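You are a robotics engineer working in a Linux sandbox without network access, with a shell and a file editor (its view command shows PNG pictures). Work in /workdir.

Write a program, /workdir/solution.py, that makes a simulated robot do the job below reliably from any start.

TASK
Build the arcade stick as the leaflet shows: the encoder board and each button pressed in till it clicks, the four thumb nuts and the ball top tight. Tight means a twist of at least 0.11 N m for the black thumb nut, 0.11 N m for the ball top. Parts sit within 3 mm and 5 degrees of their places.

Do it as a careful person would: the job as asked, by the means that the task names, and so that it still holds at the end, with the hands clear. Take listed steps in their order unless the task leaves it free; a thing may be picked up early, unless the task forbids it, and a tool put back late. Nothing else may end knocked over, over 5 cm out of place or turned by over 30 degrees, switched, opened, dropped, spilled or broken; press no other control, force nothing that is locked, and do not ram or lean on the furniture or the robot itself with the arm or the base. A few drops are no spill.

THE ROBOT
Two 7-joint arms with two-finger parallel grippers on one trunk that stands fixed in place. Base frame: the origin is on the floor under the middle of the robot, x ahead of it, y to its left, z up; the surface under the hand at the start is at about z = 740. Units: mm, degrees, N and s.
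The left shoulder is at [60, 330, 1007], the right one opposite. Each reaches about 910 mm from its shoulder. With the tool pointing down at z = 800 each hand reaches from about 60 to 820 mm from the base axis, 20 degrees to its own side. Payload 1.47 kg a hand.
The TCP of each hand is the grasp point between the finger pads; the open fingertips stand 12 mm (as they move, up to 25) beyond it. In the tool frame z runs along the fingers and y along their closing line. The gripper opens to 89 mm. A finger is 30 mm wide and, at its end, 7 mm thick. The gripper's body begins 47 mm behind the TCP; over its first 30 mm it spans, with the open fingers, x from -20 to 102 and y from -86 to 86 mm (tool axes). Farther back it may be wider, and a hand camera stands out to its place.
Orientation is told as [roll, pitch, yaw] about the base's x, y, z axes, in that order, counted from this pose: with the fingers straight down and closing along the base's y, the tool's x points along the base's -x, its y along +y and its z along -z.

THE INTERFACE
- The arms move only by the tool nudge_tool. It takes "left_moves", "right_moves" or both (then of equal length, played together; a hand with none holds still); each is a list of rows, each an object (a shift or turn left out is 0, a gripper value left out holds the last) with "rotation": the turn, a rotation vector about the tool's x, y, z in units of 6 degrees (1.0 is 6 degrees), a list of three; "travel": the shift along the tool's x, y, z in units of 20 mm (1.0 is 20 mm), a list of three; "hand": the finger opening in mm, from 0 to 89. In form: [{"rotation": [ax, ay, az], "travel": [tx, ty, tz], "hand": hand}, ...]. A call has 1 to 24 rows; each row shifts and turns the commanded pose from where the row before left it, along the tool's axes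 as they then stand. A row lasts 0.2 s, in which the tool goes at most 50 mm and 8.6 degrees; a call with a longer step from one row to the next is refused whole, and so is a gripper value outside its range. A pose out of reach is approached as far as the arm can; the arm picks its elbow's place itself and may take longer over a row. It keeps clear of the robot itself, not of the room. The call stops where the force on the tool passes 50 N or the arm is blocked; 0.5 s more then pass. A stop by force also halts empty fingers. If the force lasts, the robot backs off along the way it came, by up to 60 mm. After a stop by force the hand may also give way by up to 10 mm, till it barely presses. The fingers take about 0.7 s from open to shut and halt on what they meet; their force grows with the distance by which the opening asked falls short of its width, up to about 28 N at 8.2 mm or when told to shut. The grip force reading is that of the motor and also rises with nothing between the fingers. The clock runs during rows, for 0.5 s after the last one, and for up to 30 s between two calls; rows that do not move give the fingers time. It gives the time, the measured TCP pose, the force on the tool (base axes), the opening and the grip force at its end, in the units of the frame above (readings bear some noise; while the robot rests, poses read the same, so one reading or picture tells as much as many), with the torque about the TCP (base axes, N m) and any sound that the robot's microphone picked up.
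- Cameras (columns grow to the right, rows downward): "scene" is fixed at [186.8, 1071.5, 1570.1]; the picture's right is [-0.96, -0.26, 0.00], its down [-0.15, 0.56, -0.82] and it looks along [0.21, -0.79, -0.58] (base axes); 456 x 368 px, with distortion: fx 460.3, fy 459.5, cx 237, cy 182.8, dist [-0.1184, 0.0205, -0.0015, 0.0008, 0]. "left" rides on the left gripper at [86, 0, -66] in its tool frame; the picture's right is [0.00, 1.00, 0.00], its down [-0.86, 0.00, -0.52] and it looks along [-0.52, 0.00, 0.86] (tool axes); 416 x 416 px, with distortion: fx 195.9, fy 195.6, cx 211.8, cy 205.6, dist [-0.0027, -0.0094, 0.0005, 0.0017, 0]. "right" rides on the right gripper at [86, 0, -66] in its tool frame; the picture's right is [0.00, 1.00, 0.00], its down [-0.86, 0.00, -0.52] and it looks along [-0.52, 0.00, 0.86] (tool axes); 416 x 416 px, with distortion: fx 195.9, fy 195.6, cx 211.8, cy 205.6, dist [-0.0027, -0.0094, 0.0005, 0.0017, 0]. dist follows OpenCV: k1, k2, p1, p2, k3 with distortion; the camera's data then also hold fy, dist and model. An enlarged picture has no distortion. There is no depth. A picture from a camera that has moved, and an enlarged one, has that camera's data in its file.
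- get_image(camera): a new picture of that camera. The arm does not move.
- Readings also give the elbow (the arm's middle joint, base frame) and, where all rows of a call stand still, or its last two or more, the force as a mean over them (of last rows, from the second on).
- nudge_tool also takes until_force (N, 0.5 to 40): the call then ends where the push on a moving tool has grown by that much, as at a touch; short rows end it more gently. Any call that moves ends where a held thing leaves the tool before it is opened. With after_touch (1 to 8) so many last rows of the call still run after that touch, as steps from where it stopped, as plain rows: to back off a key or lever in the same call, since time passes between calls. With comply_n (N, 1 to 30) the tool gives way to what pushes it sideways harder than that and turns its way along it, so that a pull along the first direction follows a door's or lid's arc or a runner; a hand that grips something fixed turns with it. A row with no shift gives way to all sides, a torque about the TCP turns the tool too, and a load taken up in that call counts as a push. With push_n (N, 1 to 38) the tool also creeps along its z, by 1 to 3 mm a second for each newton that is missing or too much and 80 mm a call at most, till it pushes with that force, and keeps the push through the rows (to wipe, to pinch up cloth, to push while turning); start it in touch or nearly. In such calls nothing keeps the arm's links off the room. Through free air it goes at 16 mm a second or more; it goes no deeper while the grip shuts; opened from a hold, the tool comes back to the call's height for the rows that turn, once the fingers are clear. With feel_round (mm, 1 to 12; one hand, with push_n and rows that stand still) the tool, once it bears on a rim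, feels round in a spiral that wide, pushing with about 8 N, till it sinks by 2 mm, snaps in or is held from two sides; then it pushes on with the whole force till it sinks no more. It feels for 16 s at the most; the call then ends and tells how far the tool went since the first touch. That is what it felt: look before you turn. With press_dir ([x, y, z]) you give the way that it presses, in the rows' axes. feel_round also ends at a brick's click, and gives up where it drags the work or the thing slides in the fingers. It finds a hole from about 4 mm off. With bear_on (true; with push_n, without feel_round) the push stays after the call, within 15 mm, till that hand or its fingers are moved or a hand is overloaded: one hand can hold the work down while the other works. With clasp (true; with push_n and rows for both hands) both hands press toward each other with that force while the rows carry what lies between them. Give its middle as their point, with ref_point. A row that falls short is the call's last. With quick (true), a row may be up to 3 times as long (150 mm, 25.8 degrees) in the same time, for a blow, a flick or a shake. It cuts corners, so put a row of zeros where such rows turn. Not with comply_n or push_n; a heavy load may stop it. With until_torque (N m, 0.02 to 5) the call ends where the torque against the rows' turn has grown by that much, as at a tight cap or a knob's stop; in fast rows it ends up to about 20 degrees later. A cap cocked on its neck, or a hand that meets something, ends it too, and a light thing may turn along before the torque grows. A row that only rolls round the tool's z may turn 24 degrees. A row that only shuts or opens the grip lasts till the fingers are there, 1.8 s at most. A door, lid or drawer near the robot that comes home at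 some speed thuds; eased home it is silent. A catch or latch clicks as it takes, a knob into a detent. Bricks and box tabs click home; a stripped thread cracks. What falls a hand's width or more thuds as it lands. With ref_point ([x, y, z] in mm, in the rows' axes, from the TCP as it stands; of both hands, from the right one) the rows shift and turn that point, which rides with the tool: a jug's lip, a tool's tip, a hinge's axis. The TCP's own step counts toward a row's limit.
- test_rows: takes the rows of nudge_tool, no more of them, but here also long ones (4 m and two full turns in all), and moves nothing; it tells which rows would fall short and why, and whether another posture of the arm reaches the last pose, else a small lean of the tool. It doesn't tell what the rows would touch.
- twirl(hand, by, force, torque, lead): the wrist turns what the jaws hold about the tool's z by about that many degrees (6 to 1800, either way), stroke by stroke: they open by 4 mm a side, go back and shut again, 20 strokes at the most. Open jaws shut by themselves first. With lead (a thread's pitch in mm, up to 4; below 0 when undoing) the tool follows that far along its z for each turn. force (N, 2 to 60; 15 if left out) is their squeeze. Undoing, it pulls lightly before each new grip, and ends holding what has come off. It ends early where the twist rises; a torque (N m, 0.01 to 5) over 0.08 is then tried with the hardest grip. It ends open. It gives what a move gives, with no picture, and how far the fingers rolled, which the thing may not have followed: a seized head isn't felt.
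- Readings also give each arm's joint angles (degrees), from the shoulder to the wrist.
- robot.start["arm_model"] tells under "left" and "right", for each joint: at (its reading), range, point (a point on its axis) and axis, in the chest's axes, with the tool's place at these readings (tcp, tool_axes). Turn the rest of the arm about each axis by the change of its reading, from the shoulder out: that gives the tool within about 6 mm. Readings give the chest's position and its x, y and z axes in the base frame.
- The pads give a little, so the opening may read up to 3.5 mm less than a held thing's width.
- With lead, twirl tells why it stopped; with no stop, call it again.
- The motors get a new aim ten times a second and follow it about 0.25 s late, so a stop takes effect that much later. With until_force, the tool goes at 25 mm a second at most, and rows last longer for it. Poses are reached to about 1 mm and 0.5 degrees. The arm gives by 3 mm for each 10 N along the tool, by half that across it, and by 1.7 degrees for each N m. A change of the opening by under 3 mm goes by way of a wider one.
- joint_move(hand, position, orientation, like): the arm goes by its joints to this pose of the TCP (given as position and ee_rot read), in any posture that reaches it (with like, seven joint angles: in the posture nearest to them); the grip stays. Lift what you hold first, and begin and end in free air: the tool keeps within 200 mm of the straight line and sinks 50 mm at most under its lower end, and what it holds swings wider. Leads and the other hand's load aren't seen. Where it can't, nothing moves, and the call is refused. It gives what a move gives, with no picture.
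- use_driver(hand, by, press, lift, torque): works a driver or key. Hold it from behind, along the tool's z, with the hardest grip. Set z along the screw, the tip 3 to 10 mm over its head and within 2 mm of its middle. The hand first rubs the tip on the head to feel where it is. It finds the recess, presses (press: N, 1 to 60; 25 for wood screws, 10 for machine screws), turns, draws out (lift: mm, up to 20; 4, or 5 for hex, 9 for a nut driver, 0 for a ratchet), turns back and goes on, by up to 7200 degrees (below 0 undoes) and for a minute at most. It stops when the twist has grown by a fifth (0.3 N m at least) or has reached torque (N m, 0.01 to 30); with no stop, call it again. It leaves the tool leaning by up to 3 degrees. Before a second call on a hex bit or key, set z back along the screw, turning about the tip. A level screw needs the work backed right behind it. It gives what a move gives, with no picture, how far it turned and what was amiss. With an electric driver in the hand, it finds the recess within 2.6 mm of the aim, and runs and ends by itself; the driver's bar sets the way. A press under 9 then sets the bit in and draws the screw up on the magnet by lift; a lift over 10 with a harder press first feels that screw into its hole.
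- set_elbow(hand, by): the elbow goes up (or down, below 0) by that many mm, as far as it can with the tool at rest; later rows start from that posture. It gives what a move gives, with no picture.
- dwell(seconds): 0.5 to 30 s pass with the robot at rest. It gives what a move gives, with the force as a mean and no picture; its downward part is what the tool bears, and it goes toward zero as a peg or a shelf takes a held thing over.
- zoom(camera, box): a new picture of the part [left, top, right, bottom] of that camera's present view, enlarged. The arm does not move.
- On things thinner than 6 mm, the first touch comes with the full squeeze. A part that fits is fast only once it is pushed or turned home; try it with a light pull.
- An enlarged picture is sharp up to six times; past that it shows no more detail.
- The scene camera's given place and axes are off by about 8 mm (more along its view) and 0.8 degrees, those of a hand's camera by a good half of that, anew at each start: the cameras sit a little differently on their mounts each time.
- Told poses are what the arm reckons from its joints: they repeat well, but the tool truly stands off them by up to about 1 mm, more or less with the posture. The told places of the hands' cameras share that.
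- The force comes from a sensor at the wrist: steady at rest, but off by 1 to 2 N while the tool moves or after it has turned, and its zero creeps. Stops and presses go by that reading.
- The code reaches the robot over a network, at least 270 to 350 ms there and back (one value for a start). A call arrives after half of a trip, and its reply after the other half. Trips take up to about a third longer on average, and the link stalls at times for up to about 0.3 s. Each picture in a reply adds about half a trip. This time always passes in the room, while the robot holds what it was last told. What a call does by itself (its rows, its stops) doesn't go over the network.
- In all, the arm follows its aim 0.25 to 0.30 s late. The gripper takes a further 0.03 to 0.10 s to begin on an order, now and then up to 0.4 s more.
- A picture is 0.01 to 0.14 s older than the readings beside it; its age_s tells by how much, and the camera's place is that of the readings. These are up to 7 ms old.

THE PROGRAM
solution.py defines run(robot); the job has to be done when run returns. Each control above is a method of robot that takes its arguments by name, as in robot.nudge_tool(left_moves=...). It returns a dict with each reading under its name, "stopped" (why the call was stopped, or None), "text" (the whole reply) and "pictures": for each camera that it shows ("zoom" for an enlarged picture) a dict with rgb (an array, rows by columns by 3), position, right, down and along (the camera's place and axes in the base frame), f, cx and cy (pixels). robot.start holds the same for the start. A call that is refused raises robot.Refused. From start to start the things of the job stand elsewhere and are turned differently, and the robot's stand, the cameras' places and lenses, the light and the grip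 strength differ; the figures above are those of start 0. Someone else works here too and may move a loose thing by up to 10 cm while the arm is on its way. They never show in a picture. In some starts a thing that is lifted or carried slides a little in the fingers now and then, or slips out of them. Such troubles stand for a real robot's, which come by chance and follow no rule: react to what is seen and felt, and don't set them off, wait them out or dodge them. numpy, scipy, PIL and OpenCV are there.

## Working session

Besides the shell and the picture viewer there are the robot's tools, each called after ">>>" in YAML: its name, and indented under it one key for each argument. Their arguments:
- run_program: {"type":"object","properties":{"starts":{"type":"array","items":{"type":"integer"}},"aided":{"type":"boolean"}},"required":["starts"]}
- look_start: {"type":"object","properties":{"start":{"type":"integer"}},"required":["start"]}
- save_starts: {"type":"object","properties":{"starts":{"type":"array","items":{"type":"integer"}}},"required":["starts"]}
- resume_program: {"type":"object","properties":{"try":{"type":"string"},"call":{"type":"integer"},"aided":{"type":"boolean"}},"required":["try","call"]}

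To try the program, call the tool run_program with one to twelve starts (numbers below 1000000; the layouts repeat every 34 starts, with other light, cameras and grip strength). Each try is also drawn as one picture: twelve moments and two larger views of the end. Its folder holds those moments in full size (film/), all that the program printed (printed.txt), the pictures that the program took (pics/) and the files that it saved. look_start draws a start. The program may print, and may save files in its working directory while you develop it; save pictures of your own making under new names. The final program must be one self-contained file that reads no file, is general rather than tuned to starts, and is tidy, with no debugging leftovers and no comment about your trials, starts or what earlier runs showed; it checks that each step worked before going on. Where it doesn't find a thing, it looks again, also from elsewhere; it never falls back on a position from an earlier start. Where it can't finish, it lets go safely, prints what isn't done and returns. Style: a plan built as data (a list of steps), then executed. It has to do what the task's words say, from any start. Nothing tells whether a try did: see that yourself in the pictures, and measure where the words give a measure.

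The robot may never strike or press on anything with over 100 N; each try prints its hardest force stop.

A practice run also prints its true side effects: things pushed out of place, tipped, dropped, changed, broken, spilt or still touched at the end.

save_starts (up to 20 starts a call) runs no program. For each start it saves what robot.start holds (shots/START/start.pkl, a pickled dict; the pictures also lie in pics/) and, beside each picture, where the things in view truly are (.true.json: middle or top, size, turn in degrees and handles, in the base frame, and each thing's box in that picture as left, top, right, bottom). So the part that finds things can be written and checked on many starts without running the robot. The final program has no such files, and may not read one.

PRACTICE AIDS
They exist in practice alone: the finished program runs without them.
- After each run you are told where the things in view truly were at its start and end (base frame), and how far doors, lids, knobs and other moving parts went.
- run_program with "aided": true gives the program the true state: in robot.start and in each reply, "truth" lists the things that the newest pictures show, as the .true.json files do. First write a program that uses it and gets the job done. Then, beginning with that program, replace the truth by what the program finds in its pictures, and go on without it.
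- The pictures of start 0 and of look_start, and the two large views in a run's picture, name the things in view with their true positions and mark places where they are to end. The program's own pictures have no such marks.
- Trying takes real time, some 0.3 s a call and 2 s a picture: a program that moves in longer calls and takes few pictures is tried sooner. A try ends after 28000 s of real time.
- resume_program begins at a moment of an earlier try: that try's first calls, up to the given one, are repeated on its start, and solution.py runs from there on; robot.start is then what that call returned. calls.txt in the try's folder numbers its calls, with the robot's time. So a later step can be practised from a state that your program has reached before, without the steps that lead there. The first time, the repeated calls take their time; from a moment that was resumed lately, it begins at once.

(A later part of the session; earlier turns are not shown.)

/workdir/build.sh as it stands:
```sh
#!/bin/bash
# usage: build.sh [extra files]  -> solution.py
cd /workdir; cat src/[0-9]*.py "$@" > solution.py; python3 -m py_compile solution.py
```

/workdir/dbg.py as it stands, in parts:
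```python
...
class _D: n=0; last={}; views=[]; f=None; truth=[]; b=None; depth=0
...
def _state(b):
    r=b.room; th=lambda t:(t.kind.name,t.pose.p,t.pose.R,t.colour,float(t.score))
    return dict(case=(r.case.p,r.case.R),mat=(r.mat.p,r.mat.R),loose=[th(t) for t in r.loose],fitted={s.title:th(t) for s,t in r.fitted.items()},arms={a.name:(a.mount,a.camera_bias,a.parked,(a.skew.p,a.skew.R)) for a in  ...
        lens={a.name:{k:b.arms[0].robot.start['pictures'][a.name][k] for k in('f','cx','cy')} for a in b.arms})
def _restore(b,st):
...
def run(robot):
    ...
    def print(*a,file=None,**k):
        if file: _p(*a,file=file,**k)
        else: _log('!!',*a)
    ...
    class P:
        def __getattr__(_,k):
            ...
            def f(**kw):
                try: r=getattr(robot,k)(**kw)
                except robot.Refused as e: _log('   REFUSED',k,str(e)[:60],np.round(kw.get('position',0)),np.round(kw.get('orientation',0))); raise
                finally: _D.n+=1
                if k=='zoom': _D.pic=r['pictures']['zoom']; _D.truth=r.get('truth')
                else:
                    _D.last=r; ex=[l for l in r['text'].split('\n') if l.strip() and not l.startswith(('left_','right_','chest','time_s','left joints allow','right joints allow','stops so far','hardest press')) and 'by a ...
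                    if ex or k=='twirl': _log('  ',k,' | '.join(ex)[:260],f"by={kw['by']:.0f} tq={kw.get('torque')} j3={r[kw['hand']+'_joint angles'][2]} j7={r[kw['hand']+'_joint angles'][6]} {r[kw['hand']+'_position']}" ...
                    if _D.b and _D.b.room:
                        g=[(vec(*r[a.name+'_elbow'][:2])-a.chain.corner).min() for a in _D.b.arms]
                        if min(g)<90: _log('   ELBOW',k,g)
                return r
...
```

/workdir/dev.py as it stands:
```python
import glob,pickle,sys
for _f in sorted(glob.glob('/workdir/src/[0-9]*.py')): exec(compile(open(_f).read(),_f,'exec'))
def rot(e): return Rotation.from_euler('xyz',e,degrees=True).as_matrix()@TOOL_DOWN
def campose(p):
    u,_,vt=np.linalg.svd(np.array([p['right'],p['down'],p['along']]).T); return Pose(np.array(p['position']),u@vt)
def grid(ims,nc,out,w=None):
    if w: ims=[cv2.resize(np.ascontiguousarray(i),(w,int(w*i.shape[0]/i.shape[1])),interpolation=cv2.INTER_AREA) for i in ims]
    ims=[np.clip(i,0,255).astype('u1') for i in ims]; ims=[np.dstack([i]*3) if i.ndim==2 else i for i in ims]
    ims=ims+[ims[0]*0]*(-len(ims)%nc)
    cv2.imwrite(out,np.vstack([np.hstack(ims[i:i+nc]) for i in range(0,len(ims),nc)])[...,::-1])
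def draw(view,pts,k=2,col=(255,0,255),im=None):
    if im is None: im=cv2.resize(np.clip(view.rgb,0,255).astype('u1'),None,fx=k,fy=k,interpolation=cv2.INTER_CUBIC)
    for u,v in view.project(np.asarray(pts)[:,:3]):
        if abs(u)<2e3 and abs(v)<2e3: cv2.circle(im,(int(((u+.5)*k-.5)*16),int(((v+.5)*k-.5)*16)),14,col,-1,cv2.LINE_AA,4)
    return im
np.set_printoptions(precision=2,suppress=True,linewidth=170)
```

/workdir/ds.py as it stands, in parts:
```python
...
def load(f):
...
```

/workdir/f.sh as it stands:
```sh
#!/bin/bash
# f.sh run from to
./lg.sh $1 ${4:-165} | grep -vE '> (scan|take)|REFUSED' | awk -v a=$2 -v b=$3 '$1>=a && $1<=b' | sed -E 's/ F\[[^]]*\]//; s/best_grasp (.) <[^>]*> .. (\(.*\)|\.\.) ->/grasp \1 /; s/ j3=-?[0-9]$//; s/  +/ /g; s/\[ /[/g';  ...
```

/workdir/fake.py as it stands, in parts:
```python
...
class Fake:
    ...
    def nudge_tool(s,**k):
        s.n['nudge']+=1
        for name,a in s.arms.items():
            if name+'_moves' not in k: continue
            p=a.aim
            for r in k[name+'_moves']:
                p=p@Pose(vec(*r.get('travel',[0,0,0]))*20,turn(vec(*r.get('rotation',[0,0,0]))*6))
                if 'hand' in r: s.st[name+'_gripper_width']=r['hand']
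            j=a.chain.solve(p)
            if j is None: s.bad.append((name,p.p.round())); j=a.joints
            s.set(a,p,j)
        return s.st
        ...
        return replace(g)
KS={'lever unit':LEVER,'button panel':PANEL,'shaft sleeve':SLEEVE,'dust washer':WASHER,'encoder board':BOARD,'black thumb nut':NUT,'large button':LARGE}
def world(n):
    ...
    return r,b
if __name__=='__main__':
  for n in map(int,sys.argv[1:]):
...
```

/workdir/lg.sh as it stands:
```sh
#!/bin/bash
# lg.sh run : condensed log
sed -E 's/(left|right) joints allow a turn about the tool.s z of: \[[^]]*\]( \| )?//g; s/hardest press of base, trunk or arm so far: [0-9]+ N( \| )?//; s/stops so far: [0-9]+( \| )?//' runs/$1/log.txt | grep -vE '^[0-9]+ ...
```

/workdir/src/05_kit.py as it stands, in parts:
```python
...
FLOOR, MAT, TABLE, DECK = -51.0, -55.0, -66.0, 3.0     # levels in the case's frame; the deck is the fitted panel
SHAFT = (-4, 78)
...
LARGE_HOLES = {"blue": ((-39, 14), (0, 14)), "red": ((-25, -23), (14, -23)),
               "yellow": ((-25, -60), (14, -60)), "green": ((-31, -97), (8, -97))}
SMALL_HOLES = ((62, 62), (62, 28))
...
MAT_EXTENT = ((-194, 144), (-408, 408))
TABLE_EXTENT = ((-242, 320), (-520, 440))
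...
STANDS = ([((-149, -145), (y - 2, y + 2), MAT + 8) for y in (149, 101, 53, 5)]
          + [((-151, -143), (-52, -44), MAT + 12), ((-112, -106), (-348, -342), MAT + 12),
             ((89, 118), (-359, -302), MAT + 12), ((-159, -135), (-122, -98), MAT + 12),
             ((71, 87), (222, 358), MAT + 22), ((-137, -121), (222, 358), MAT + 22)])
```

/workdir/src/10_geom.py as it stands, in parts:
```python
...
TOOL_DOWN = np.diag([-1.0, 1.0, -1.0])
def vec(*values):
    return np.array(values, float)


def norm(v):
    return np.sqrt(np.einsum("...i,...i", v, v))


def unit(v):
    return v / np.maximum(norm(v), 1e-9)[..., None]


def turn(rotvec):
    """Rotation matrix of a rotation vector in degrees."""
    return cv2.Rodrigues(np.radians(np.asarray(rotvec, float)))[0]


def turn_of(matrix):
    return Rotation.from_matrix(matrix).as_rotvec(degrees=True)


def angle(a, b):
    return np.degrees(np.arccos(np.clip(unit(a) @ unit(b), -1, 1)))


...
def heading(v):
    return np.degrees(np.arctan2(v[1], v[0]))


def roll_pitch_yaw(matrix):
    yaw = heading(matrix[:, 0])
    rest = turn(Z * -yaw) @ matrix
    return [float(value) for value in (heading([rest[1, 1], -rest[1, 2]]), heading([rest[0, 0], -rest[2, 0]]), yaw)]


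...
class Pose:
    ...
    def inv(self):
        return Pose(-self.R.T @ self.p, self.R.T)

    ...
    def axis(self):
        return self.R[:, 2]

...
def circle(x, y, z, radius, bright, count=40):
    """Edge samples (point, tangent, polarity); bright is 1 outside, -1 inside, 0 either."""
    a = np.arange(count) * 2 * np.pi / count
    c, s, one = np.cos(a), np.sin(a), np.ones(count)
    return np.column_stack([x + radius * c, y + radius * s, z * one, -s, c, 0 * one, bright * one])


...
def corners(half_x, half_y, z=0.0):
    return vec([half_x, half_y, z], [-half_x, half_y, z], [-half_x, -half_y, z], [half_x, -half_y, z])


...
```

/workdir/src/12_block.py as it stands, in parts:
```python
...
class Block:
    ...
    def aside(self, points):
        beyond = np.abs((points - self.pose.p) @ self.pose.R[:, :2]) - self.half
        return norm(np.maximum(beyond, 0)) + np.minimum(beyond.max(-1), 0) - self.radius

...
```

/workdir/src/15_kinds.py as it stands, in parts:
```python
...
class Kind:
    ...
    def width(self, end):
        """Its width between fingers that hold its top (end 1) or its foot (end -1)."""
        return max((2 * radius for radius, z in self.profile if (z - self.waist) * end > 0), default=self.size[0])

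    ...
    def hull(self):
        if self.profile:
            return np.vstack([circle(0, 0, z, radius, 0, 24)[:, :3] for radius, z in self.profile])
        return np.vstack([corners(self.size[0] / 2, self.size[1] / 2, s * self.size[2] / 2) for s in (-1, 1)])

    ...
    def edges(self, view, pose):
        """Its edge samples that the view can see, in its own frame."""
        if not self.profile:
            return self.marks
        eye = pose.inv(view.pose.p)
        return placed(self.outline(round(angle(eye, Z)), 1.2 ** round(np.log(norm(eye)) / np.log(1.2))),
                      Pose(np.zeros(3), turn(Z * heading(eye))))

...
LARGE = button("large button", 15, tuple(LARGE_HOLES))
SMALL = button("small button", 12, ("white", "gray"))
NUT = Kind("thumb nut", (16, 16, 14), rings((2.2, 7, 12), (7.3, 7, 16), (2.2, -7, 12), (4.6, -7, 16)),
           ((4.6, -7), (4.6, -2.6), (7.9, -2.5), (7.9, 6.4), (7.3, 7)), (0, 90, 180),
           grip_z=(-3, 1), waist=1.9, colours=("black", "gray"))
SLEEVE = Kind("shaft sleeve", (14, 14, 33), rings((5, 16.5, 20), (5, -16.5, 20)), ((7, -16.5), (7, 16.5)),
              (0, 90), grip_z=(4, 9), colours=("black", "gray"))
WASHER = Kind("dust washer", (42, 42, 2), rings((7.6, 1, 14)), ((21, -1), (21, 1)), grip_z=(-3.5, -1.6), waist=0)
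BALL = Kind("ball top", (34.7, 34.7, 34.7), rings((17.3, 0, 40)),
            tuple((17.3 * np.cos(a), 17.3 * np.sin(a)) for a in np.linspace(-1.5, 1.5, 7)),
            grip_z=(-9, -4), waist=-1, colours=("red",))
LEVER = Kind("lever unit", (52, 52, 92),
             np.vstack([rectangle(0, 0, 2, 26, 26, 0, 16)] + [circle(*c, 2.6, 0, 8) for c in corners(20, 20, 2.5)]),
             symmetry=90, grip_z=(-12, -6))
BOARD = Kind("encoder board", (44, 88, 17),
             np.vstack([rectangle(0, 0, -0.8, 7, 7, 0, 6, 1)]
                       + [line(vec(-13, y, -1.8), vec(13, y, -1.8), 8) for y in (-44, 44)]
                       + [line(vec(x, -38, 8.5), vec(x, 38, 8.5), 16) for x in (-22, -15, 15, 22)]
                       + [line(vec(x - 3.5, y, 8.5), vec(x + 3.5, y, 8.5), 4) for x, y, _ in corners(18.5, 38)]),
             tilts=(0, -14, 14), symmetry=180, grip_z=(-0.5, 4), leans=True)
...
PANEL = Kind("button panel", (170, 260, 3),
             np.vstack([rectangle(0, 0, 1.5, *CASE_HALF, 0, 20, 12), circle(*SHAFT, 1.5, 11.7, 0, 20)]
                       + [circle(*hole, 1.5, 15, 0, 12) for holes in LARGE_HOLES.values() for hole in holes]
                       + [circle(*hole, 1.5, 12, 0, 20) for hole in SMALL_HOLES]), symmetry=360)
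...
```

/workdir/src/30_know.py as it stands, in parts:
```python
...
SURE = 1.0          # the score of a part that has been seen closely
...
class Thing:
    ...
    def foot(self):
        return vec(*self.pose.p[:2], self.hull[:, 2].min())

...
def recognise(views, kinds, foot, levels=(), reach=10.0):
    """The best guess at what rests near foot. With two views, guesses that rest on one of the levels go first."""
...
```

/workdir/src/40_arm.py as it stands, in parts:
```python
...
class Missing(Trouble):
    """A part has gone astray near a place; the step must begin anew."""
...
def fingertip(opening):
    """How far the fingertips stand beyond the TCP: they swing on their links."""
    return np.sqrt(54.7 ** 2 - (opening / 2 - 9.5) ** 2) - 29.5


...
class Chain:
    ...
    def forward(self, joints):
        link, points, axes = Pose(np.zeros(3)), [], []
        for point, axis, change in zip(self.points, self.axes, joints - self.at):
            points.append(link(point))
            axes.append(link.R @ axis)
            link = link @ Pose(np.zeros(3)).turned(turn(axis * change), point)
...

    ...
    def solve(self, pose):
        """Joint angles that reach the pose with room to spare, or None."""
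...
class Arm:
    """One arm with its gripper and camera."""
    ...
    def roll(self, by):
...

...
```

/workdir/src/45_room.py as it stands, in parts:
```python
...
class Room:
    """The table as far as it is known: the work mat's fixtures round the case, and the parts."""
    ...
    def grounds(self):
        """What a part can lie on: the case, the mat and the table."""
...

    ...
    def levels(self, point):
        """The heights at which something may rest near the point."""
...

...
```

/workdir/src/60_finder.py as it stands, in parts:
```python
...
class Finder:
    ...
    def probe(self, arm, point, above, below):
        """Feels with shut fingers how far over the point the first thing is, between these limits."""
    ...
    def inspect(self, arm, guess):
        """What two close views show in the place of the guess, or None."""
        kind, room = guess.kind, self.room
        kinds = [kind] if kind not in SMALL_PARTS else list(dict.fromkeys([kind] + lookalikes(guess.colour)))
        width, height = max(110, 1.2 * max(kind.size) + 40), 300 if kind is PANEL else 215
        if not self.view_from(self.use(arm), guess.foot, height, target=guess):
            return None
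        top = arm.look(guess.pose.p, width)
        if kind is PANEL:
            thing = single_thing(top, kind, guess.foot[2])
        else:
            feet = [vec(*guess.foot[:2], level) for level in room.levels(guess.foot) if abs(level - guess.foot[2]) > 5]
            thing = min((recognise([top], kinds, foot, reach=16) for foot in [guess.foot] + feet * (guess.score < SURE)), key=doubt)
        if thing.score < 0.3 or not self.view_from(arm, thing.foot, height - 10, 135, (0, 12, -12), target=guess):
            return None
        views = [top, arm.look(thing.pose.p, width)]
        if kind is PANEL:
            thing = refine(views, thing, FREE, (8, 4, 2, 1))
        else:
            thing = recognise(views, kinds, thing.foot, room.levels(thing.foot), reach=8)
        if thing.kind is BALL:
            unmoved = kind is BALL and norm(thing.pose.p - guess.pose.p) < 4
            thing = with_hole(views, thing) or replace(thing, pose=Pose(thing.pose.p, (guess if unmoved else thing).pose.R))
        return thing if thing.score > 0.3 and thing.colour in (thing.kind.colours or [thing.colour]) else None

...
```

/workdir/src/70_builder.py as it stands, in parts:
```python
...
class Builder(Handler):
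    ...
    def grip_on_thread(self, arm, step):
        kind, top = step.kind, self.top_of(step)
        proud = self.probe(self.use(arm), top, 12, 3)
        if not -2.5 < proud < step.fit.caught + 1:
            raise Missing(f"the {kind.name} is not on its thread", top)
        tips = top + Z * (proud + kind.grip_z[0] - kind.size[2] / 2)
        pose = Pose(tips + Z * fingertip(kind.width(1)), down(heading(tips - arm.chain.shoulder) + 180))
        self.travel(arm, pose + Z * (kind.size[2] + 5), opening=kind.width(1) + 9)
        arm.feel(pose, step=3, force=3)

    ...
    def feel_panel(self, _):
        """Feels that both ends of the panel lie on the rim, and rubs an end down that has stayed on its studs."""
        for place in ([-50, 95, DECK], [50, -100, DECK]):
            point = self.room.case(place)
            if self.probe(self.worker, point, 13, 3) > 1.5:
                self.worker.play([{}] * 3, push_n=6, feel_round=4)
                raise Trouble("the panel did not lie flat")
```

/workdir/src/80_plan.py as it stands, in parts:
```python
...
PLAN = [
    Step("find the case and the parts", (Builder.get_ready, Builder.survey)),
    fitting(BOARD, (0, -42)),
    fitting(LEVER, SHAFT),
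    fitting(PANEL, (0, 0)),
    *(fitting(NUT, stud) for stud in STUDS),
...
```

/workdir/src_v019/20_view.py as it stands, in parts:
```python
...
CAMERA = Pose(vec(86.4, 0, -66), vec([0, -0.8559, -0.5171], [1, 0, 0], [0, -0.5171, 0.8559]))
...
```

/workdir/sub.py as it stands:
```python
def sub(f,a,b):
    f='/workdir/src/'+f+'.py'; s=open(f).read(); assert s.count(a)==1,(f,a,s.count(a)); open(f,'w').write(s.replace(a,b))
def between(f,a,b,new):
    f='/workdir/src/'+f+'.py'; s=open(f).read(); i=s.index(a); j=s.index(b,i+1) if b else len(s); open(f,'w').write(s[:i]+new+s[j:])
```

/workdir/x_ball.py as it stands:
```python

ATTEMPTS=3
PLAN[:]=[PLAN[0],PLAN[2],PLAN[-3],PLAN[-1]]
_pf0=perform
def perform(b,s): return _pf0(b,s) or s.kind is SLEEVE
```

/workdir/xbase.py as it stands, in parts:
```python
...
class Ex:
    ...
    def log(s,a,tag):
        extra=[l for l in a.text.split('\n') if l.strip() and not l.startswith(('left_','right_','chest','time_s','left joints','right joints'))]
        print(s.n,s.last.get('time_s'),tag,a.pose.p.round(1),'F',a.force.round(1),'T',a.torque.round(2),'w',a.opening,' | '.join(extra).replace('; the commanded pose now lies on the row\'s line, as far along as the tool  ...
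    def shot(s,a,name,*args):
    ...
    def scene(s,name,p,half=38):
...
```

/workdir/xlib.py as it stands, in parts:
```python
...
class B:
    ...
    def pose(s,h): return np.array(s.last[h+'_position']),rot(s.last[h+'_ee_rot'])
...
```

```bash
cd /workdir && python3 - <<'EOF'
from sub import *
sub('60_finder','''            feet = [vec(*guess.foot[:2], level) for level in room.levels(guess.foot) if abs(level - guess.foot[2]) > 5]
            thing = min((recognise([top], kinds, foot, reach=16) for foot in [guess.foot] + feet * (guess.score < SURE)), key=doubt)
''','''            feet = [vec(*guess.foot[:2], level) for level in room.levels(guess.foot)
                    if abs(level - guess.foot[2]) > 5 and guess.score < SURE]
            thing = min((recognise([top], kinds, foot, reach=16) for foot in [guess.foot] + feet), key=doubt)
''')
EOF
cat > sim.py <<'EOF'
"""crude offline stand-in (renderer + contacts) to exercise all code paths: sim.py N [slip prob] [seed] [extra files]"""
from dev import *
import json,os,time
KS={'lever unit':LEVER,'button panel':PANEL,'shaft sleeve':SLEEVE,'dust washer':WASHER,'encoder board':BOARD,'black thumb nut':NUT,'large button':LARGE}
COL=dict(red=(210,40,35),yellow=(215,180,30),green=(30,150,55),blue=(35,75,200),white=(235,235,235),black=(40,40,42))
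class Sim:
    class Refused(Exception): pass
    def __init__(s,n,slip,seed):
        s.rng=np.random.default_rng(seed); s.slip=slip; s.start=pickle.load(open(f'/workdir/shots/{n}/start.pkl','rb')); s.st=dict(s.start); s.t=0
        s.A={k:Arm(s,k) for k in('left','right')}
        T=json.load(open(glob.glob(f'/workdir/shots/{n}/pics/*scene.true.json')[0]))['things']
        s.case=Pose([vec(*t['centre'][:2],806)+[25,-290,0] for t in T if 'panel' in t['name']][0]); s.room=Room(s.case,list(s.A.values()))
        for a in s.A.values(): a.chain.corner=vec(-1e4,-1e4); a.obj=None
        cols=[c for c in LARGE_HOLES for _ in (0,1)]; s.T=[]
        for t in T:
            k=KS[t['name']]; R=turn(Z*(t['yaw']+(90 if k in(BOARD,PANEL) else 0)))@turn(Y*t['tilt']*(k is not BOARD))
            s.T.append(Thing(k,Pose(vec(*t['centre'])+Z*(k is PANEL)*.5,R),cols.pop() if k is LARGE else 'black',1.))
        for k,c in [(LARGE,c) for c in cols]+[(SMALL,'white')]*2+[(BALL,'red')]:
            while True:
                p=s.case([s.rng.uniform(-170,120),s.rng.uniform(-380,-170),0])
                if all(norm((p-t.pose.p)[:2])>60 for t in s.T) and len(s.room.levels(p))==1: break
            s.T.append(Thing(k,Pose(p,Rotation.random(random_state=seed).as_matrix() if k is BALL and seed%2 else np.eye(3)),c,1.))
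        for t in s.T:
            t.state=0
            if t.kind is not PANEL: s.drop(t)
    def seat(s,t,tol=1.2):
        for st in FULL:
            if st.kind is t.kind and norm((s.case(st.seat.p)-t.pose(Z*-17*(t.kind is BALL)))[:2])<tol and t.pose.axis[2]>.98: return st
    def support(s,t):
        st=s.seat(t)
        if st: return s.case(st.seat.p)[2]+{NUT:4.5-t.state*.7/360,BALL:6-t.state/360,LARGE:1.3*(not t.state),SMALL:1.3*(not t.state)}.get(t.kind,0)
        st=s.seat(t,6)
        if st: return s.case(st.seat.p)[2]+st.fit.entry
        return max([0]+[b.top for b in s.room.grounds+[s.room.box(*x) for x in STANDS] if b.aside(t.pose.p)<0])+t.pose.p[2]-t.foot[2]
    def drop(s,t):
        t.pose=Pose(vec(*t.pose.p[:2],s.support(t)),t.pose.R)
        if t.kind is PANEL and s.seat(t): s.room.fitted[1]=t
    def set(s,a,pose,j=None):
        a.pose=pose; j=a.chain.solve(pose) if j is None else j
        if j is not None: a.joints=np.array(j)
        else:
            tool=a.chain.forward(a.joints)[0]; a.joints[6]+=np.sign(a.chain.axes[6]@a.chain.tool.axis)*turn_of(tool.R.T@pose.R)[2]; s.msg.append('NOIK')
        if a.obj: a.obj.pose=pose@a.hold
    def reply(s,dt,stopped=None,**k):
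        s.t+=dt+.35
        for n,a in s.A.items(): s.st.update({n+'_position':a.pose.p.round(2).tolist(),n+'_ee_rot':roll_pitch_yaw(a.pose.R@TOOL_DOWN),n+'_joint angles':a.joints.round(1).tolist(),n+'_gripper_width':a.opening,n+'_elbow':a.chain.forward(a.joints)[1][3]})
        return dict(s.st,time_s=s.t,stopped=stopped,text='\n'.join(list(dict.fromkeys(s.msg))+[stopped or '']),**k)
    def grip(s,a,w):
        if a.obj:
            if w>a.opening:
                t,a.obj=a.obj,None
                if all(b.obj is not t for b in s.A.values()): s.drop(t)
            else: return
        for t in s.T:
            h=a.pose.inv(t.hull); c=a.pose.inv(t.pose.p); end=-np.sign((a.pose.R.T@t.pose.axis)[2] if abs(t.pose.axis@a.pose.axis)>.6 else (a.pose.R.T@t.pose.axis)[0]*c[0]); wd=t.kind.width(end)
            if t.kind is not PANEL and w<wd<a.opening and abs(c[1])<5 and np.abs(h[:,0]).min()<16+10*(not t.kind.profile) and h[:,2].min()<fingertip(wd) and c[2]>-40:
                a.obj,a.hold,w=t,a.pose.inv@t.pose+-Y*c[1],wd; a.due=s.rng.uniform(40,250) if s.rng.random()<s.slip else 1e9; a.gone=0
        a.opening=w
    def maybe_slip(s,a,d):
        if a.obj and a.obj.kind is not PANEL:
            a.gone+=d
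            if a.gone>a.due:
                t=a.obj; a.due=1e9
                if s.rng.random()<.3: a.hold=a.hold+vec(3,0,2); return
                a.obj=None; a.opening=0; R=Rotation.random(random_state=s.rng.integers(1e6)).as_matrix() if t.kind is BALL else turn(Z*s.rng.uniform(0,360))@turn(Y*s.rng.choice(t.kind.tilts)*(t.kind is not BOARD))
                t.pose=Pose(t.pose.p+s.rng.normal(0,12,3),R); s.drop(t); s.msg.append(f'heard: thud SIM {t.pose.p.round()} t{angle(t.pose.axis,Z):.0f}'); return True
    def touch(s,a):
        if a.obj: return s.support(a.obj)-a.obj.pose.p[2]+7*(a.obj.kind is PANEL and bool(s.seat(a.obj,6)))
        if a.opening>2: return -1
        tip=a.pose(Z*fingertip(0)); return max([0]+[b.top for b in s.room.walls+s.room.grounds+[b for t in s.T if t.kind.profile for b in t.blocks] if b.aside(tip)<3])-tip[2]
    def joint_move(s,hand,position,orientation,like):
        json.dumps([position,orientation,like]); s.msg=[]; a=s.A[hand]; path=np.array([a.chain.forward(j)[0].p for j in np.linspace(a.joints,like,11)])
        d=unit(path[-1]-path[0]); off=path-path[0]
        if norm(off-np.outer(off@d,d)).max()>200 or min(path[0,2],path[-1,2])-path[:,2].min()>50: raise s.Refused('no way')
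        s.set(a,Pose(vec(*position),rot(orientation)),like); return s.reply(2)
    def nudge_tool(s,left_moves=(),right_moves=(),until_force=None,push_n=None,feel_round=None):
        json.dumps([left_moves,right_moves]); s.msg=[]; n=max(len(left_moves),len(right_moves)); assert 1<=n<=24
        for i in range(n):
            for a,rows in zip(s.A.values(),(left_moves,right_moves)):
                if not rows: continue
                r=rows[i]; tr,ro=vec(*r.get('travel',[0,0,0]))*20,vec(*r.get('rotation',[0,0,0]))*6
                assert norm(tr)<=50 and norm(ro)<=(24 if not tr.any() and not ro[:2].any() else 8.6),(tr,ro)
                z=a.pose.p[2]; s.set(a,a.pose@Pose(tr,turn(ro)),None if i==n-1 else a.joints)
                if 'hand' in r: s.grip(a,r['hand'])
                if s.maybe_slip(a,norm(tr)): s.set(a,a.pose); return s.reply(.2*i+.5,f'stopped in row {i+1}: the held thing left the tool')
                d=s.touch(a)
                if push_n:
                    for t in s.T:
                        if t.kind in(LARGE,SMALL,BOARD) and not t.state and s.seat(t) and norm((t.pose.p-a.pose.p)[:2])<14: t.state=1; s.drop(t); s.msg.append('heard: snap')
                    s.set(a,a.pose+Z*max(s.touch(a),-20))
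                elif d>0 and a.pose.p[2]<z:
                    s.set(a,a.pose+Z*d)
                    if until_force: return s.reply(.2*i+.5,'the force on the tool changed by as much as was asked')
                    s.msg.append('BUMP')
            if left_moves and right_moves:
                L,R=s.A.values(); P=[t for t in s.T if t.kind is PANEL][0]; w=norm(L.pose(Z*fingertip(L.opening))-R.pose(Z*fingertip(R.opening)))
                if i==0 and not L.obj: s.w0=w
                if not L.obj and w<s.w0-9: L.obj,L.hold,s.w1=P,L.pose.inv@P.pose,w
                elif L.obj and w>s.w1+1: L.obj=None; s.drop(P)
                elif L.obj and s.rng.random()<.03: s.set(L,L.pose); s.set(R,R.pose); return s.reply(1,f'stopped in row {i+1}: the held thing left the tool')
        return s.reply(.2*n+.5)
    def twirl(s,hand,by,force,lead,torque=None):
        json.dumps([by,torque]); s.msg=[]; a=s.A[hand]; s.grip(a,0); t=a.obj; top=2200 if t and s.seat(t) else 1e9
        done=min(by,top-(t.state if t else 0))
        if t: t.state+=done
        s.set(a,a.pose@Pose(Z*lead*abs(done)/360,turn(Z*done))); s.grip(a,a.opening+8)
        if done<by: s.msg.append('stopped: the twist at the wrist rose to the torque asked for')
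        return s.reply(9,strokes=2)
    def polys(s):
        out=[]; c=s.case; r=s.room
        def box(pose,hx,hy,z0,z1,col,layer=None):
            a,b=pose(corners(hx,hy,z0)),pose(corners(hx,hy,z1))
            return [(np.array([a[i],a[i-1],b[i-1],b[i]]),vec(*col)*(.6+.08*i)) for i in range(4)]+[(b,vec(*col))]
        disc=lambda pose,x,y,z,rad,col:(pose(circle(x,y,z,rad,0,32)[:,:3]),vec(*col))
        for ext,lv,col in((TABLE_EXTENT,TABLE,(150,148,138)),(MAT_EXTENT,MAT,(110,150,160))):
            b=r.box(*ext,lv); out+=box(b.pose,*b.half,-11,0,col)
        items=[]
        cs=box(c,85,130,-55,-1,(40,40,60))+[(c(corners(79,124,-1)),vec(20,40,80)),(c(corners(60,110,-33)),vec(22,44,86)),(c(corners(30,30,-33)+[*SHAFT,0]),vec(40,80,140))]
        for t in sorted(s.T,key=lambda t:t.hull[:,2].max() if t.kind is not LEVER else t.pose.p[2]):
            k,p=t.kind,t.pose; col=vec(*COL[t.colour]); eye=p.inv(s.eye)
            if k is BALL:
                ps=[(p(k.edges(s,p)[:,:3]),col)]+[disc(p,0,0,-17,3,col*.4)]*bool(unit(eye)[2]<-.2)
            elif k.profile:
                rg=[p(circle(0,0,z,rad,0,32)[:,:3]) for rad,z in k.profile]; ps=[]; idx=list(range(len(rg)))[::1 if eye[2]>0 else -1]
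                for i,j in zip(idx,idx[1:]): ps+=[(np.vstack([rg[i],rg[j]]),col*.7),(rg[j],col)]
                m=k.marks[0 if eye[2]>0 else -17 if k is NUT else -1]; ps.append(disc(p,0,0,m[2],norm(m[:2]),col*.8 if k in(LARGE,SMALL) else (110,130,130)))
            elif k is LEVER: ps=box(p,26,26,-46,2,(50,50,50))+[disc(p,*q,2.6,(180,180,180)) for q in corners(20,20,2.5)]
            elif k is PANEL: ps=box(p,85,130,-1.5,1.5,(205,205,205))+[disc(p,*h,1.5,rad,(20,45,90)) for h,rad in [(SHAFT,11.7)]+[(h,15) for h in sum(LARGE_HOLES.values(),())]+[(h,12) for h in SMALL_HOLES]]
            else: ps=box(p,22,44,-3.4,-1.8,(20,60,130))+box(p,7,7,-1.8,-.8,(25,25,25))+sum((box(p@Pose(X*x),3.5,38,-1.8,8.5,(230,230,220)) for x in(-18.5,18.5)),[])
            if r.grounds[0].aside(p.p)<0: cs+=ps
            else: items.append((p.p[2],ps))
        for _,ps in sorted(items+[(805,cs)],key=lambda i:i[0]): out+=ps
        return out
    def zoom(s,camera,box):
        json.dumps(box); assert min(box)>=0 and max(box)<=416; s.t+=.6; L=s.start['pictures'][camera]; k=416/(box[2]-box[0]); s.pose=cam=s.A[camera].pose@CAMERA; s.eye=cam.p
        f,c=L['f']*k,(vec(L['cx'],L['cy'])-box[:2])*k; im=np.full((832,832,3),90,'u1')
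        for pts,col in s.polys():
            q=cam.inv(pts)
            if q[:,2].max()<20: continue
            if q[:,2].min()<20: q=np.vstack([np.linspace(a,b,60) for a,b in zip(q,np.roll(q,1,0))]); q=q[q[:,2]>20]
            uv=(q[:,:2]/q[:,2:]*f+c)*2+.5
            cv2.fillConvexPoly(im,cv2.convexHull(np.int32(np.clip(uv,-1e5,1e5)*16)),[float(x) for x in col],8,4)
        im=np.clip(cv2.resize(im,(416,416),interpolation=cv2.INTER_AREA)+s.rng.normal(0,1.5,(416,416,3)),0,255).astype('u1')
        return dict(truth=[dict(name=t.kind.name,centre=t.pose.p,tilt=round(angle(t.pose.axis,Z))) for t in s.T],pictures=dict(zoom=dict(rgb=im,f=f,cx=c[0],cy=c[1],position=cam.p,right=cam.R[:,0],down=cam.R[:,1],along=cam.R[:,2])))
FULL=PLAN[1:]
if __name__=='__main__':
    n,slip,seed=int(sys.argv[1]),float(sys.argv[2]),int(sys.argv[3])
    for f in ['dbg.py']+sys.argv[4:]: exec(compile(open(f).read(),f,'exec'))
    r=Sim(n,slip,seed); os.makedirs(f'runs/sim{n}',exist_ok=True); os.chdir(f'runs/sim{n}'); t0=time.time(); run(r)
    import builtins; builtins.print(n,f'{time.time()-t0:.0f}s sim {r.t:.0f}s unseated:',[t.kind.name for t in r.T if not r.seat(t)])
EOF
export OMP_NUM_THREADS=1 OPENBLAS_NUM_THREADS=1; (timeout 500 python3 sim.py 17 0 1 x_ball.py > /tmp/a.txt 2>&1 &); timeout 550 python3 sim.py 5 0 2 2>&1 | tail -5; tail -5 /tmp/a.txt; grep -hE '!!|CRASH|BUMP|NOIK' runs/sim{5,17}/log.txt | cut -c1-200 | head -30
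```

```text
fit the encoder board at (0, -42): the fingers did not close on the encoder board
fit the encoder board at (0, -42): the fingers did not close on the encoder board
fit the encoder board at (0, -42): the fingers did not close on the encoder board
not done: fit the encoder board at (0, -42); fit the lever unit at (-4, 78); fit the button panel at (0, 0); fit the thumb nut at (-73, 118); fit the thumb nut at (73, -118); fit the thumb nut at (-73, -118); fit the thumb nut at (73, 118); fit the blue large button at (-39, 14); fit the blue large button at (0, 14); fit the red large button at (-25, -23); fit the red large button at (14, -23); fit the yellow large button at (-25, -60); fit the yellow large button at (14, -60); fit the green large button at (-31, -97); fit the green large button at (8, -97); fit the small button at (62, 62); fit the small button at (62, 28); fit the shaft sleeve at (-4, 78); fit the dust washer at (-4, 78); fit the ball top at (-4, 78)
5 59s sim 261s unseated: ['lever unit', 'button panel', 'shaft sleeve', 'dust washer', 'encoder board', 'thumb nut', 'thumb nut', 'thumb nut', 'thumb nut', 'large button', 'large button', 'large button', 'large button', 'large button', 'large button', 'large button', 'large button', 'small button', 'small button', 'ball top']
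```

```bash
cd /workdir && pkill -f sim.py; python3 - <<'EOF'
s=open('sim.py').read()
s=s.replace("np.abs(h[:,0]).min()<16+10*(not t.kind.profile)","h[:,0].min()<15 and h[:,0].max()>-15")
s=s.replace("exec(compile(open(f).read(),f,'exec'))","exec(compile(open(f).read(),f,'exec'),vars(dev))").replace("t0=time.time(); run(r)","t0=time.time(); dev.run(r)").replace("import json,os,time","import json,os,time,dev")
open('sim.py','w').write(s)
EOF
export OMP_NUM_THREADS=1 OPENBLAS_NUM_THREADS=1; (timeout 500 python3 sim.py 17 0 1 x_ball.py > /tmp/a.txt 2>&1 &); timeout 550 python3 sim.py 5 0 2 2>&1 | tail -5; tail -5 /tmp/a.txt; grep -hE '!!|CRASH|BUMP|NOIK' runs/sim{5,17}/log.txt | cut -c1-200 | head -30
```

```text
5 39s sim 1056s unseated: ['button panel', 'shaft sleeve', 'dust washer', 'thumb nut', 'thumb nut', 'thumb nut', 'thumb nut', 'large button', 'large button', 'large button', 'large button', 'large button', 'large button', 'large button', 'large button', 'small button', 'small button', 'ball top']
17 37s sim 268s unseated: ['button panel', 'dust washer', 'encoder board', 'thumb nut', 'thumb nut', 'thumb nut', 'thumb nut', 'large button', 'large button', 'large button', 'large button', 'large button', 'large button', 'large button', 'large button', 'small button', 'small button', 'ball top']
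236 355s !! fit the thumb nut at (-73, 118): the thumb nut does not go in
303 452s !! fit the thumb nut at (-73, 118): the thumb nut does not go in
370 550s !! fit the thumb nut at (-73, 118): the thumb nut does not go in
437 647s !! fit the thumb nut at (-73, 118): the thumb nut does not go in
504 744s !! fit the thumb nut at (-73, 118): the thumb nut does not go in
571 841s !! fit the thumb nut at (-73, 118): the thumb nut does not go in
638 938s !! fit the thumb nut at (-73, 118): the thumb nut does not go in
705 1035s !! fit the thumb nut at (-73, 118): the thumb nut does not go in
713 1056s !! not done: fit the thumb nut at (-73, 118); fit the thumb nut at (73, -118); fit the thumb nut at (-73, -118); fit the thumb nut at (73, 118); fit the blue large button at (-39, 14); fit t
129 215s !! fit the ball top at (-4, 78): the fingers did not close on the ball top
144 238s !! fit the ball top at (-4, 78): the fingers did not close on the ball top
160 263s !! fit the ball top at (-4, 78): the fingers did not close on the ball top
163 268s !! not done: fit the ball top at (-4, 78)
```

```bash
cd /workdir && ./f.sh sim5 105 190 | cut -c1-150 | head -40; ./f.sh sim17 110 130
```

```text
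110 175s inspect R <black lever [429. 182.9 802. ] t0 1.00> -> <gray lever [429.1 182.9 801. ] t0 0.94> TRUE[unit [0.1 0. -1. ] t0] 
112 178s > move_case [433.1 105. 806. ]y0.0t0
112 178s ===== fit the button panel at (0, 0) cpu 23
117 185s inspect L < button [407.8 394.9 774.5] t0 0.84> -> < button [408. 395. 774.4] t0 0.97> TRUE[panel [0. -0. -0.1] t0] 
123 198s feel L [403.5 474.5 824.8]y180.0t18 -> -0.00 at [-0. -0. -0.]
125 202s feel R [403.5 310.9 824.8]y0.0t22 -> -0.00 at [0. 0. -0.]
127 202s sight [408. 395. 774.4]y90.0t0 -> < button [407.9 395. 774.2] t0 0.80> TRUE[panel [-0.1 -0. -0.3] t0] 
129 208s feel L [403.5 474.5 794.8]y180.0t18 -> -0.00 at [-0. -0. -0.]
131 212s feel R [403.5 310.9 794.8]y0.0t22 -> 0.01 at [0. -0. 0.]
132 214s move [408. 395. 774.4]y90.0t0 -3.00 1 -> True 
133 216s move [408. 395. 784.4]y90.0t0 -3.00 2 -> True 
135 216s sight [408. 395. 784.4]y90.0t0 -> < button [407.9 393. 784.1] t0 0.80> TRUE[panel [-0.1 -0. -0.4] t0] 
136 220s move [408. 395. 869.5]y90.0t0 -3.00 8 -> True 
137 222s nudge_tool stopped in row 17: the held thing left the tool 
137 222s move [433.1 105. 869.5]y0.0t0 -3.00 8 -> False 
139 222s sight [419.6 261.7 869.5]y48.7t0 -> < button [418.1 260.3 869.3] t0 0.81> TRUE[panel [-0.1 0. -0.4] t0] 
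140 224s nudge_tool stopped in row 16: the held thing left the tool 
140 224s move [433.1 105. 869.5]y0.0t0 -3.00 8 -> False 
142 224s sight [430.4 136.3 869.5]y9.7t0 -> < button [428.4 136.1 869.3] t0 0.79> TRUE[panel [-0. 0.1 -0.4] t0] 
143 227s move [433.1 105. 869.5]y0.0t0 -3.00 8 -> True 
145 227s sight [433.1 105. 869.5]y0.0t0 -> < button [431.1 105.1 869.3] t0 0.79> TRUE[panel [0. 0.1 -0.4] t0] 
146 229s move [435.1 104.9 869.5]y0.0t0 -3.00 2 -> True 
147 231s nudge_tool stopped in row 2: the held thing left the tool 
147 231s move [435.1 104.9 829.7]y0.0t0 -3.00 5 -> False 
149 231s sight [435.1 104.9 859.6]y0.0t0 -> < button [433.1 105. 859.3] t0 0.79> TRUE[panel [0. 0.1 -0.4] t0] 
150 234s move [435.1 104.9 829.7]y0.0t0 -3.00 5 -> True 
152 234s sight [435.1 104.9 829.7]y0.0t0 -> < button [433.1 105. 829.5] t0 0.79> TRUE[panel [0. 0.1 -0.4] t0] 
153 236s move [435.1 104.9 829.7]y0.0t0 -3.00 2 -> True 
154 237s nudge_tool stopped in row 1: the held thing left the tool 
154 237s move [435.1 104.9 821.7]y0.0t0 -3.00 2 -> False 
156 237s sight [435.1 104.9 827.7]y0.0t0 -> < button [433.1 105. 827.5] t0 0.79> TRUE[panel [0. 0.1 -0.4] t0] 
157 240s move [435.1 104.9 821.7]y0.0t0 -3.00 2 -> True 
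158 243s move [435.1 104.9 813.2]y0.0t0 -3.00 0.70 -> False 
159 246s move [435.1 104.9 814.9]y0.0t0 7.00 1 -> True 
168 264s feel L [383.1 200. 830.4]y90.0t0 -> 0.00 at [0. -0. 0.]
168 264s probe L [383.1 200. 809. ] 13 3 -> -3.00 
172 273s feel L [483.1 5. 830.4]y90.0t0 -> 0.00 at [-0. -0. 0.]
172 273s probe L [483.1 5. 809. ] 13 3 -> -3.00 
176 278s > move_case [436.1 104.9 806. ]y-0.0t0
176 278s ===== fit the thumb nut at (-73, 118) cpu 25
114 188s inspect R <gray shaft [429. 183. 821.] t0 1.00> -> None 
117 193s > move_case [433.1 105. 806. ]y-0.0t0
117 193s ===== fit the ball top at (-4, 78) cpu 24
122 201s with_hole (v120,v122) <red ball [479.3 -248.4 768.3] t0 0.99> -> <red ball [479.3 -248.4 768.3] t114 0.99> TRUE[top [0. -0. 0.1] t111] 
122 201s inspect R <red ball [479.4 -248.3 768.3] t0 0.98> -> <red ball [479.3 -248.4 768.3] t114 0.99> TRUE[top [0. -0. 0.1] t111] 
122 201s best_grasp R <red ball [479.3 -248.4 768.3] t114 1.00> -> G([478.5 -239.3 784. ]y-89.3t30 c1.5 gap3.5 o46) 
125 209s feel R [477.2 -224.4 809.9]y-89.3t30 -> 0.00 at [0. -0. 0.]
126 209s still (v126) [-0. 1.1 0. ] 0.88
128 214s feel R [478.5 -239.3 784. ]y-89.3t30 -> 0.00 at [-0. 0. 0.]
129 215s !! fit the ball top at (-4, 78): the fingers did not close on the ball top
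129 215s > recover 
```

```bash
cd /workdir && python3 - <<'EOF'
from sub import *
s=open('sim.py').read()
s=s.replace("wd=t.kind.width(end)","wd=t.kind.width(1 if t.kind is BALL else end)")
s=s.replace("elif L.obj and w>s.w1+1: L.obj=None; s.drop(P)","elif L.obj and w>s.w1+1: L.obj=None; P.pose=s.P0; s.drop(P)").replace("        for i in range(n):\n","        s.P0=[t for t in s.T if t.kind is PANEL][0].pose\n        for i in range(n):\n")
open('sim.py','w').write(s)
sub('70_builder','''            if self.probe(self.worker, point, 13, 3) > 1.5:
''','''            proud = self.probe(self.worker, point, 13, 3)
            if proud < -2.5:
                raise Missing("the panel is not on the case", point)
            if proud > 1.5:
''')
EOF
export OMP_NUM_THREADS=1 OPENBLAS_NUM_THREADS=1; (timeout 500 python3 sim.py 17 0 1 x_ball.py > /tmp/a.txt 2>&1 &); timeout 550 python3 sim.py 5 0 2 2>&1 | tail -5; tail -5 /tmp/a.txt; grep -hE '!!|CRASH|BUMP|NOIK' runs/sim{5,17}/log.txt | cut -c1-200 | head -30;  ./f.sh sim17 110 300 | grep -E 'hole|set_down|twirl' | head -12
```

```text
5 70s sim 2002s unseated: []
17 28s sim 457s unseated: ['button panel', 'dust washer', 'encoder board', 'thumb nut', 'thumb nut', 'thumb nut', 'thumb nut', 'large button', 'large button', 'large button', 'large button', 'large button', 'large button', 'large button', 'large button', 'small button', 'small button']
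891 2002s !! the arcade stick is built
209 457s !! the arcade stick is built
122 201s with_hole (v120,v122) <red ball [479.3 -248.4 768.3] t0 0.99> -> <red ball [479.3 -248.4 768.3] t114 0.99> TRUE[top [0. -0. 0.1] t111] 
130 217s > set_down R
141 235s with_hole (v139,v141) <red ball [343.9 -166.9 768.3] t0 0.99> -> None 
149 251s > set_down L
160 268s with_hole (v158,v160) <red ball [344.1 -166.7 768.3] t0 0.99> -> None 
175 305s twirl by=97 tq=0.16 j3=0.0 j7=-105.0 [429.07, 183.01, 876.43]
177 318s twirl by=210 tq=0.16 j3=0.0 j7=-105.0 [429.07, 183.01, 875.85]
179 330s twirl by=210 tq=0.16 j3=0.0 j7=-105.0 [429.07, 183.01, 875.27]
181 342s twirl by=210 tq=0.16 j3=0.0 j7=-105.0 [429.07, 183.01, 874.68]
183 354s twirl by=210 tq=0.16 j3=0.0 j7=-105.0 [429.07, 183.01, 874.1]
185 366s twirl by=210 tq=0.16 j3=0.0 j7=-105.0 [429.07, 183.01, 873.52]
187 379s twirl by=210 tq=0.16 j3=0.0 j7=-105.0 [429.07, 183.01, 872.93]
```

```bash
cd /workdir && python3 - <<'EOF'
from sub import *
sub('60_finder','''            thing = recognise(views, kinds, thing.foot, room.levels(thing.foot), reach=8)
''','''            seats = [guess.foot[2]] * (guess in room.fitted.values())
            thing = recognise(views, kinds, thing.foot, room.levels(thing.foot) + seats, reach=8)
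''')
EOF
cat > sims.sh <<'EOF'
#!/bin/bash
# sims.sh slip N... : offline runs two at a time
export OMP_NUM_THREADS=1 OPENBLAS_NUM_THREADS=1; p=$1; shift
echo "$@" | tr ' ' '\n' | xargs -P2 -I{} sh -c "timeout 270 python3 sim.py {} $p {} $X 2>&1 | tail -4 | cut -c1-200"
for n in "$@"; do echo "- $n"; grep -hE '!!|CRASH|BUMP|NOIK|SIM' runs/sim$n/log.txt | grep -v 'slipped out' | sed -E 's/\| stopped in row.*//; s/ +/ /g' | cut -c1-130 | head -${H:-14}; done
EOF
chmod +x sims.sh; ./sims.sh 0.3 11 28 3 33
```

```text
28 79s sim 1710s unseated: ['shaft sleeve', 'dust washer', 'large button', 'large button', 'large button', 'large button', 'large button', 'small button', 'small button', 'ball top']
11 182s sim 3068s unseated: ['ball top']
3 177s sim 2175s unseated: ['shaft sleeve', 'dust washer', 'large button', 'large button', 'large button', 'small button', 'small button', 'ball top']
33 84s sim 2615s unseated: []
- 11
99 158s !! fit the lever unit at (-4, 78): the lever unit has slid in the fingers
361 904s !! fit the thumb nut at (73, 118): the thumb nut has slid in the fingers
582 1382s nudge_tool heard: thud SIM [ 546. -336. 767.] t82 
629 1457s nudge_tool heard: thud SIM [ 497. -261. 767.] t82 
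680 1542s !! fit the yellow large button at (14, -60): the large button has slid in the fingers
700 1577s nudge_tool heard: thud SIM [504. -82. 767.] t82 
818 1776s nudge_tool heard: thud SIM [ 550. -225. 764.] t0 
894 1901s nudge_tool heard: thud SIM [ 388. -263. 764.] t0 
911 1928s nudge_tool heard: thud SIM [ 547. -142. 764.] t180 
1044 2153s nudge_tool heard: thud SIM [ 431. -148. 768.] t130 
1145 2417s !! fit the ball top at (-4, 78): the ball top is not on its thread
1225 2534s !! fit the ball top at (-4, 78): no ball top is to be found
1299 2640s !! fit the ball top at (-4, 78): no ball top is to be found
1373 2746s !! fit the ball top at (-4, 78): no ball top is to be found
- 28
412 1071s nudge_tool heard: thud SIM [463. -66. 764.] t180 
430 1098s nudge_tool heard: thud SIM [ 427. -124. 764.] t0 
565 1328s nudge_tool heard: thud SIM [498. -93. 764.] t0 
581 1351s nudge_tool heard: thud SIM [555. -57. 767.] t82 
643 1459s nudge_tool heard: thud SIM [515. -65. 764.] t0 
659 1482s nudge_tool heard: thud SIM [527. -75. 767.] t82 
679 1513s !! fit the red large button at (14, -23): the large button has slid in the fingers
701 1551s !! fit the red large button at (14, -23): the large button has slid in the fingers
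789 1686s !! fit the red large button at (14, -23): the fingers did not close on the large button
802 1704s !! fit the red large button at (14, -23): the large button is no longer where it was seen
805 1710s !! not done: fit the red large button at (14, -23); fit the yellow large button at (-25, -60); fit the yellow large butt
- 3
250 509s !! fit the thumb nut at (73, -118): the thumb nut has slid in the fingers
486 1200s nudge_tool heard: thud SIM [ 316. -168. 764.] t0 
565 1331s !! fit the yellow large button at (-25, -60): the large button has slid in the fingers
583 1363s nudge_tool heard: thud SIM [458. -11. 822.] t180 
632 1446s nudge_tool heard: thud SIM [375. -30. 767.] t82 
685 1531s !! fit the yellow large button at (14, -60): the large button has slid in the fingers
707 1568s !! fit the yellow large button at (14, -60): the large button has slid in the fingers
792 1694s !! fit the yellow large button at (14, -60): the fingers did not close on the large button
871 1805s !! fit the yellow large button at (14, -60): the large button is no longer where it was seen
953 1923s !! fit the yellow large button at (14, -60): the fingers did not close on the large button
1035 2041s !! fit the yellow large button at (14, -60): the fingers did not close on the large button
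1047 2058s !! fit the yellow large button at (14, -60): the large button is no longer where it was seen
1126 2170s !! fit the yellow large button at (14, -60): the large button is no longer where it was seen
1129 2175s !! not done: fit the yellow large button at (14, -60); fit the green large button at (-31, -97); fit the green large bu
- 33
236 488s nudge_tool heard: thud SIM [578. 264. 748.] t90 
340 769s nudge_tool heard: thud SIM [ 490. -137. 758.] t180 
448 1049s !! fit the thumb nut at (73, 118): the thumb nut has slid in the fingers
670 1530s nudge_tool heard: thud SIM [411. 9. 825.] t82 
720 1613s !! fit the yellow large button at (-25, -60): the large button has slid in the fingers
740 1647s !! fit the yellow large button at (-25, -60): the large button has slid in the fingers
760 1681s !! fit the yellow large button at (-25, -60): the large button has slid in the fingers
806 1756s nudge_tool heard: thud SIM [ 306. -272. 764.] t0 
825 1786s !! fit the yellow large button at (14, -60): the large button has slid in the fingers
933 1973s nudge_tool heard: thud SIM [ 359. -102. 767.] t82 
981 2053s nudge_tool heard: thud SIM [ 463. -157. 764.] t0 
1025 2120s nudge_tool heard: thud SIM [ 390. -249. 764.] t82 
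1250 2615s !! the arcade stick is built
```

```bash
cd /workdir && ./f.sh sim28 700 803 130 | grep -E 'inspect|!!|set_down' | head -12; ./f.sh sim11 1044 1160 150 | grep -E 'inspect|!!|set_down|hole|look_under|probe|finger'
```

```text
701 1551s !! fit the red large button at (14, -23): the large button has slid in the fingers
701 1551s > set_down L
711 1567s inspect L <red large [456. -87. 768.1] t98 1.00> -> <red large [455.5 -87.9 766.8] t82 0.39> TRUE[button [-0.5 -1. -1
719 1579s inspect R <red ball [401.6 -213.4 768.3] t0 0.98> -> <red ball [401.8 -213.3 768.3] t0 0.99> TRUE[top [-0. -0. 0.] 
723 1584s inspect R <red large [455.7 -87.5 766.8] t82 0.47> -> <red large [456.4 -86.3 766.8] t82 0.46> TRUE[button [0.4 0.6 -1
782 1672s inspect R <red large [456.1 -87.7 766.8] t82 0.44> -> <red large [456.4 -86.3 766.8] t82 0.46> TRUE[button [0.4 0.6 -1
789 1686s !! fit the red large button at (14, -23): the fingers did not close on the large button
798 1697s inspect R <red large [456.4 -86.3 766.8] t82 1.00> -> <red large [456.5 -86.2 766.8] t82 0.49> TRUE[button [0.4 0.8 -1
802 1704s !! fit the red large button at (14, -23): the large button is no longer where it was seen
1044 2153s !! fit the ball top at (-4, 78): the ball top has slipped out of the fingers
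1053 2164s with_hole (v1051,v1053) <red ball [431.1 -147.7 768.3] t0 0.99> -> <red ball [431.1 -147.7 768.3] t131 0.99> TRUE[top [0. 0. 0.3] t13
1053 2164s inspect R <red ball [431.1 -147.7 768.3] t0 0.98> -> <red ball [431.1 -147.7 768.3] t131 0.99> TRUE[top [0. 0. 0.3] t130] 
1061 2180s > set_down R
1071 2197s with_hole (v1069,v1071) <red ball [426.3 -152.9 768.3] t0 0.99> -> None 
1071 2197s inspect R <red ball [426. -153. 768.2] t71 1.00> -> <red ball [426.3 -152.9 768.3] t71 0.99> TRUE[top [0. -0. 0.2] t70] 
1079 2213s > set_down R
1090 2230s with_hole (v1088,v1090) <red ball [442.1 -152.8 768.3] t0 0.99> -> None 
1090 2230s inspect R <red ball [442. -153. 768.4] t11 1.00> -> <red ball [442.1 -152.8 768.3] t11 0.99> TRUE[top [-0. 0. 0.] t10] 
1098 2246s > look_under R
1102 2251s in_fingers v1102 <red ball [463. -160. 946.] t90 1.00> -> <red ball [463. -160. 945.5] t90 1.00> TRUE[top [-0. -0. -0.5] t91] 
1104 2254s with_hole (v1104) <red ball [463. -160. 946.] t90 1.00> -> <red ball [463. -160. 946.] t91 1.00> TRUE[top [-0. -0. -0.] t91] 
1109 2268s in_fingers v1109 <red ball [479.1 132.9 879.5] t0 1.00> -> <red ball [479.3 133.1 879.3] t0 0.99> TRUE[top [0.2 0.1 -0.2] t1] 
1140 2412s probe R [479.1 132.9 872.5] 9 3 -> 10.33 
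1145 2417s probe R [479.1 132.9 872.5] 12 3 -> 10.33 
1145 2417s !! fit the ball top at (-4, 78): the ball top is not on its thread
```

```bash
cd /workdir && python3 - <<'EOF'
from sub import *
sub('70_builder','if not -2.5 < proud < step.fit.caught + 1:','if not -2.5 < proud < step.fit.entry + 2:')
s=open('sim.py').read()
s=s.replace("    def drop(s,t):\n","    def drop(s,t):\n        if t.kind.profile and t.kind is not BALL: a=angle(t.pose.axis,Z); t.pose=Pose(t.pose.p,turn(Z*heading(t.pose.axis))@turn(Y*min(t.kind.tilts,key=lambda x:abs(x-a))))\n")
open('sim.py','w').write(s)
EOF
./build.sh dbg.py x_ball.py
```

```text
(no output)
```

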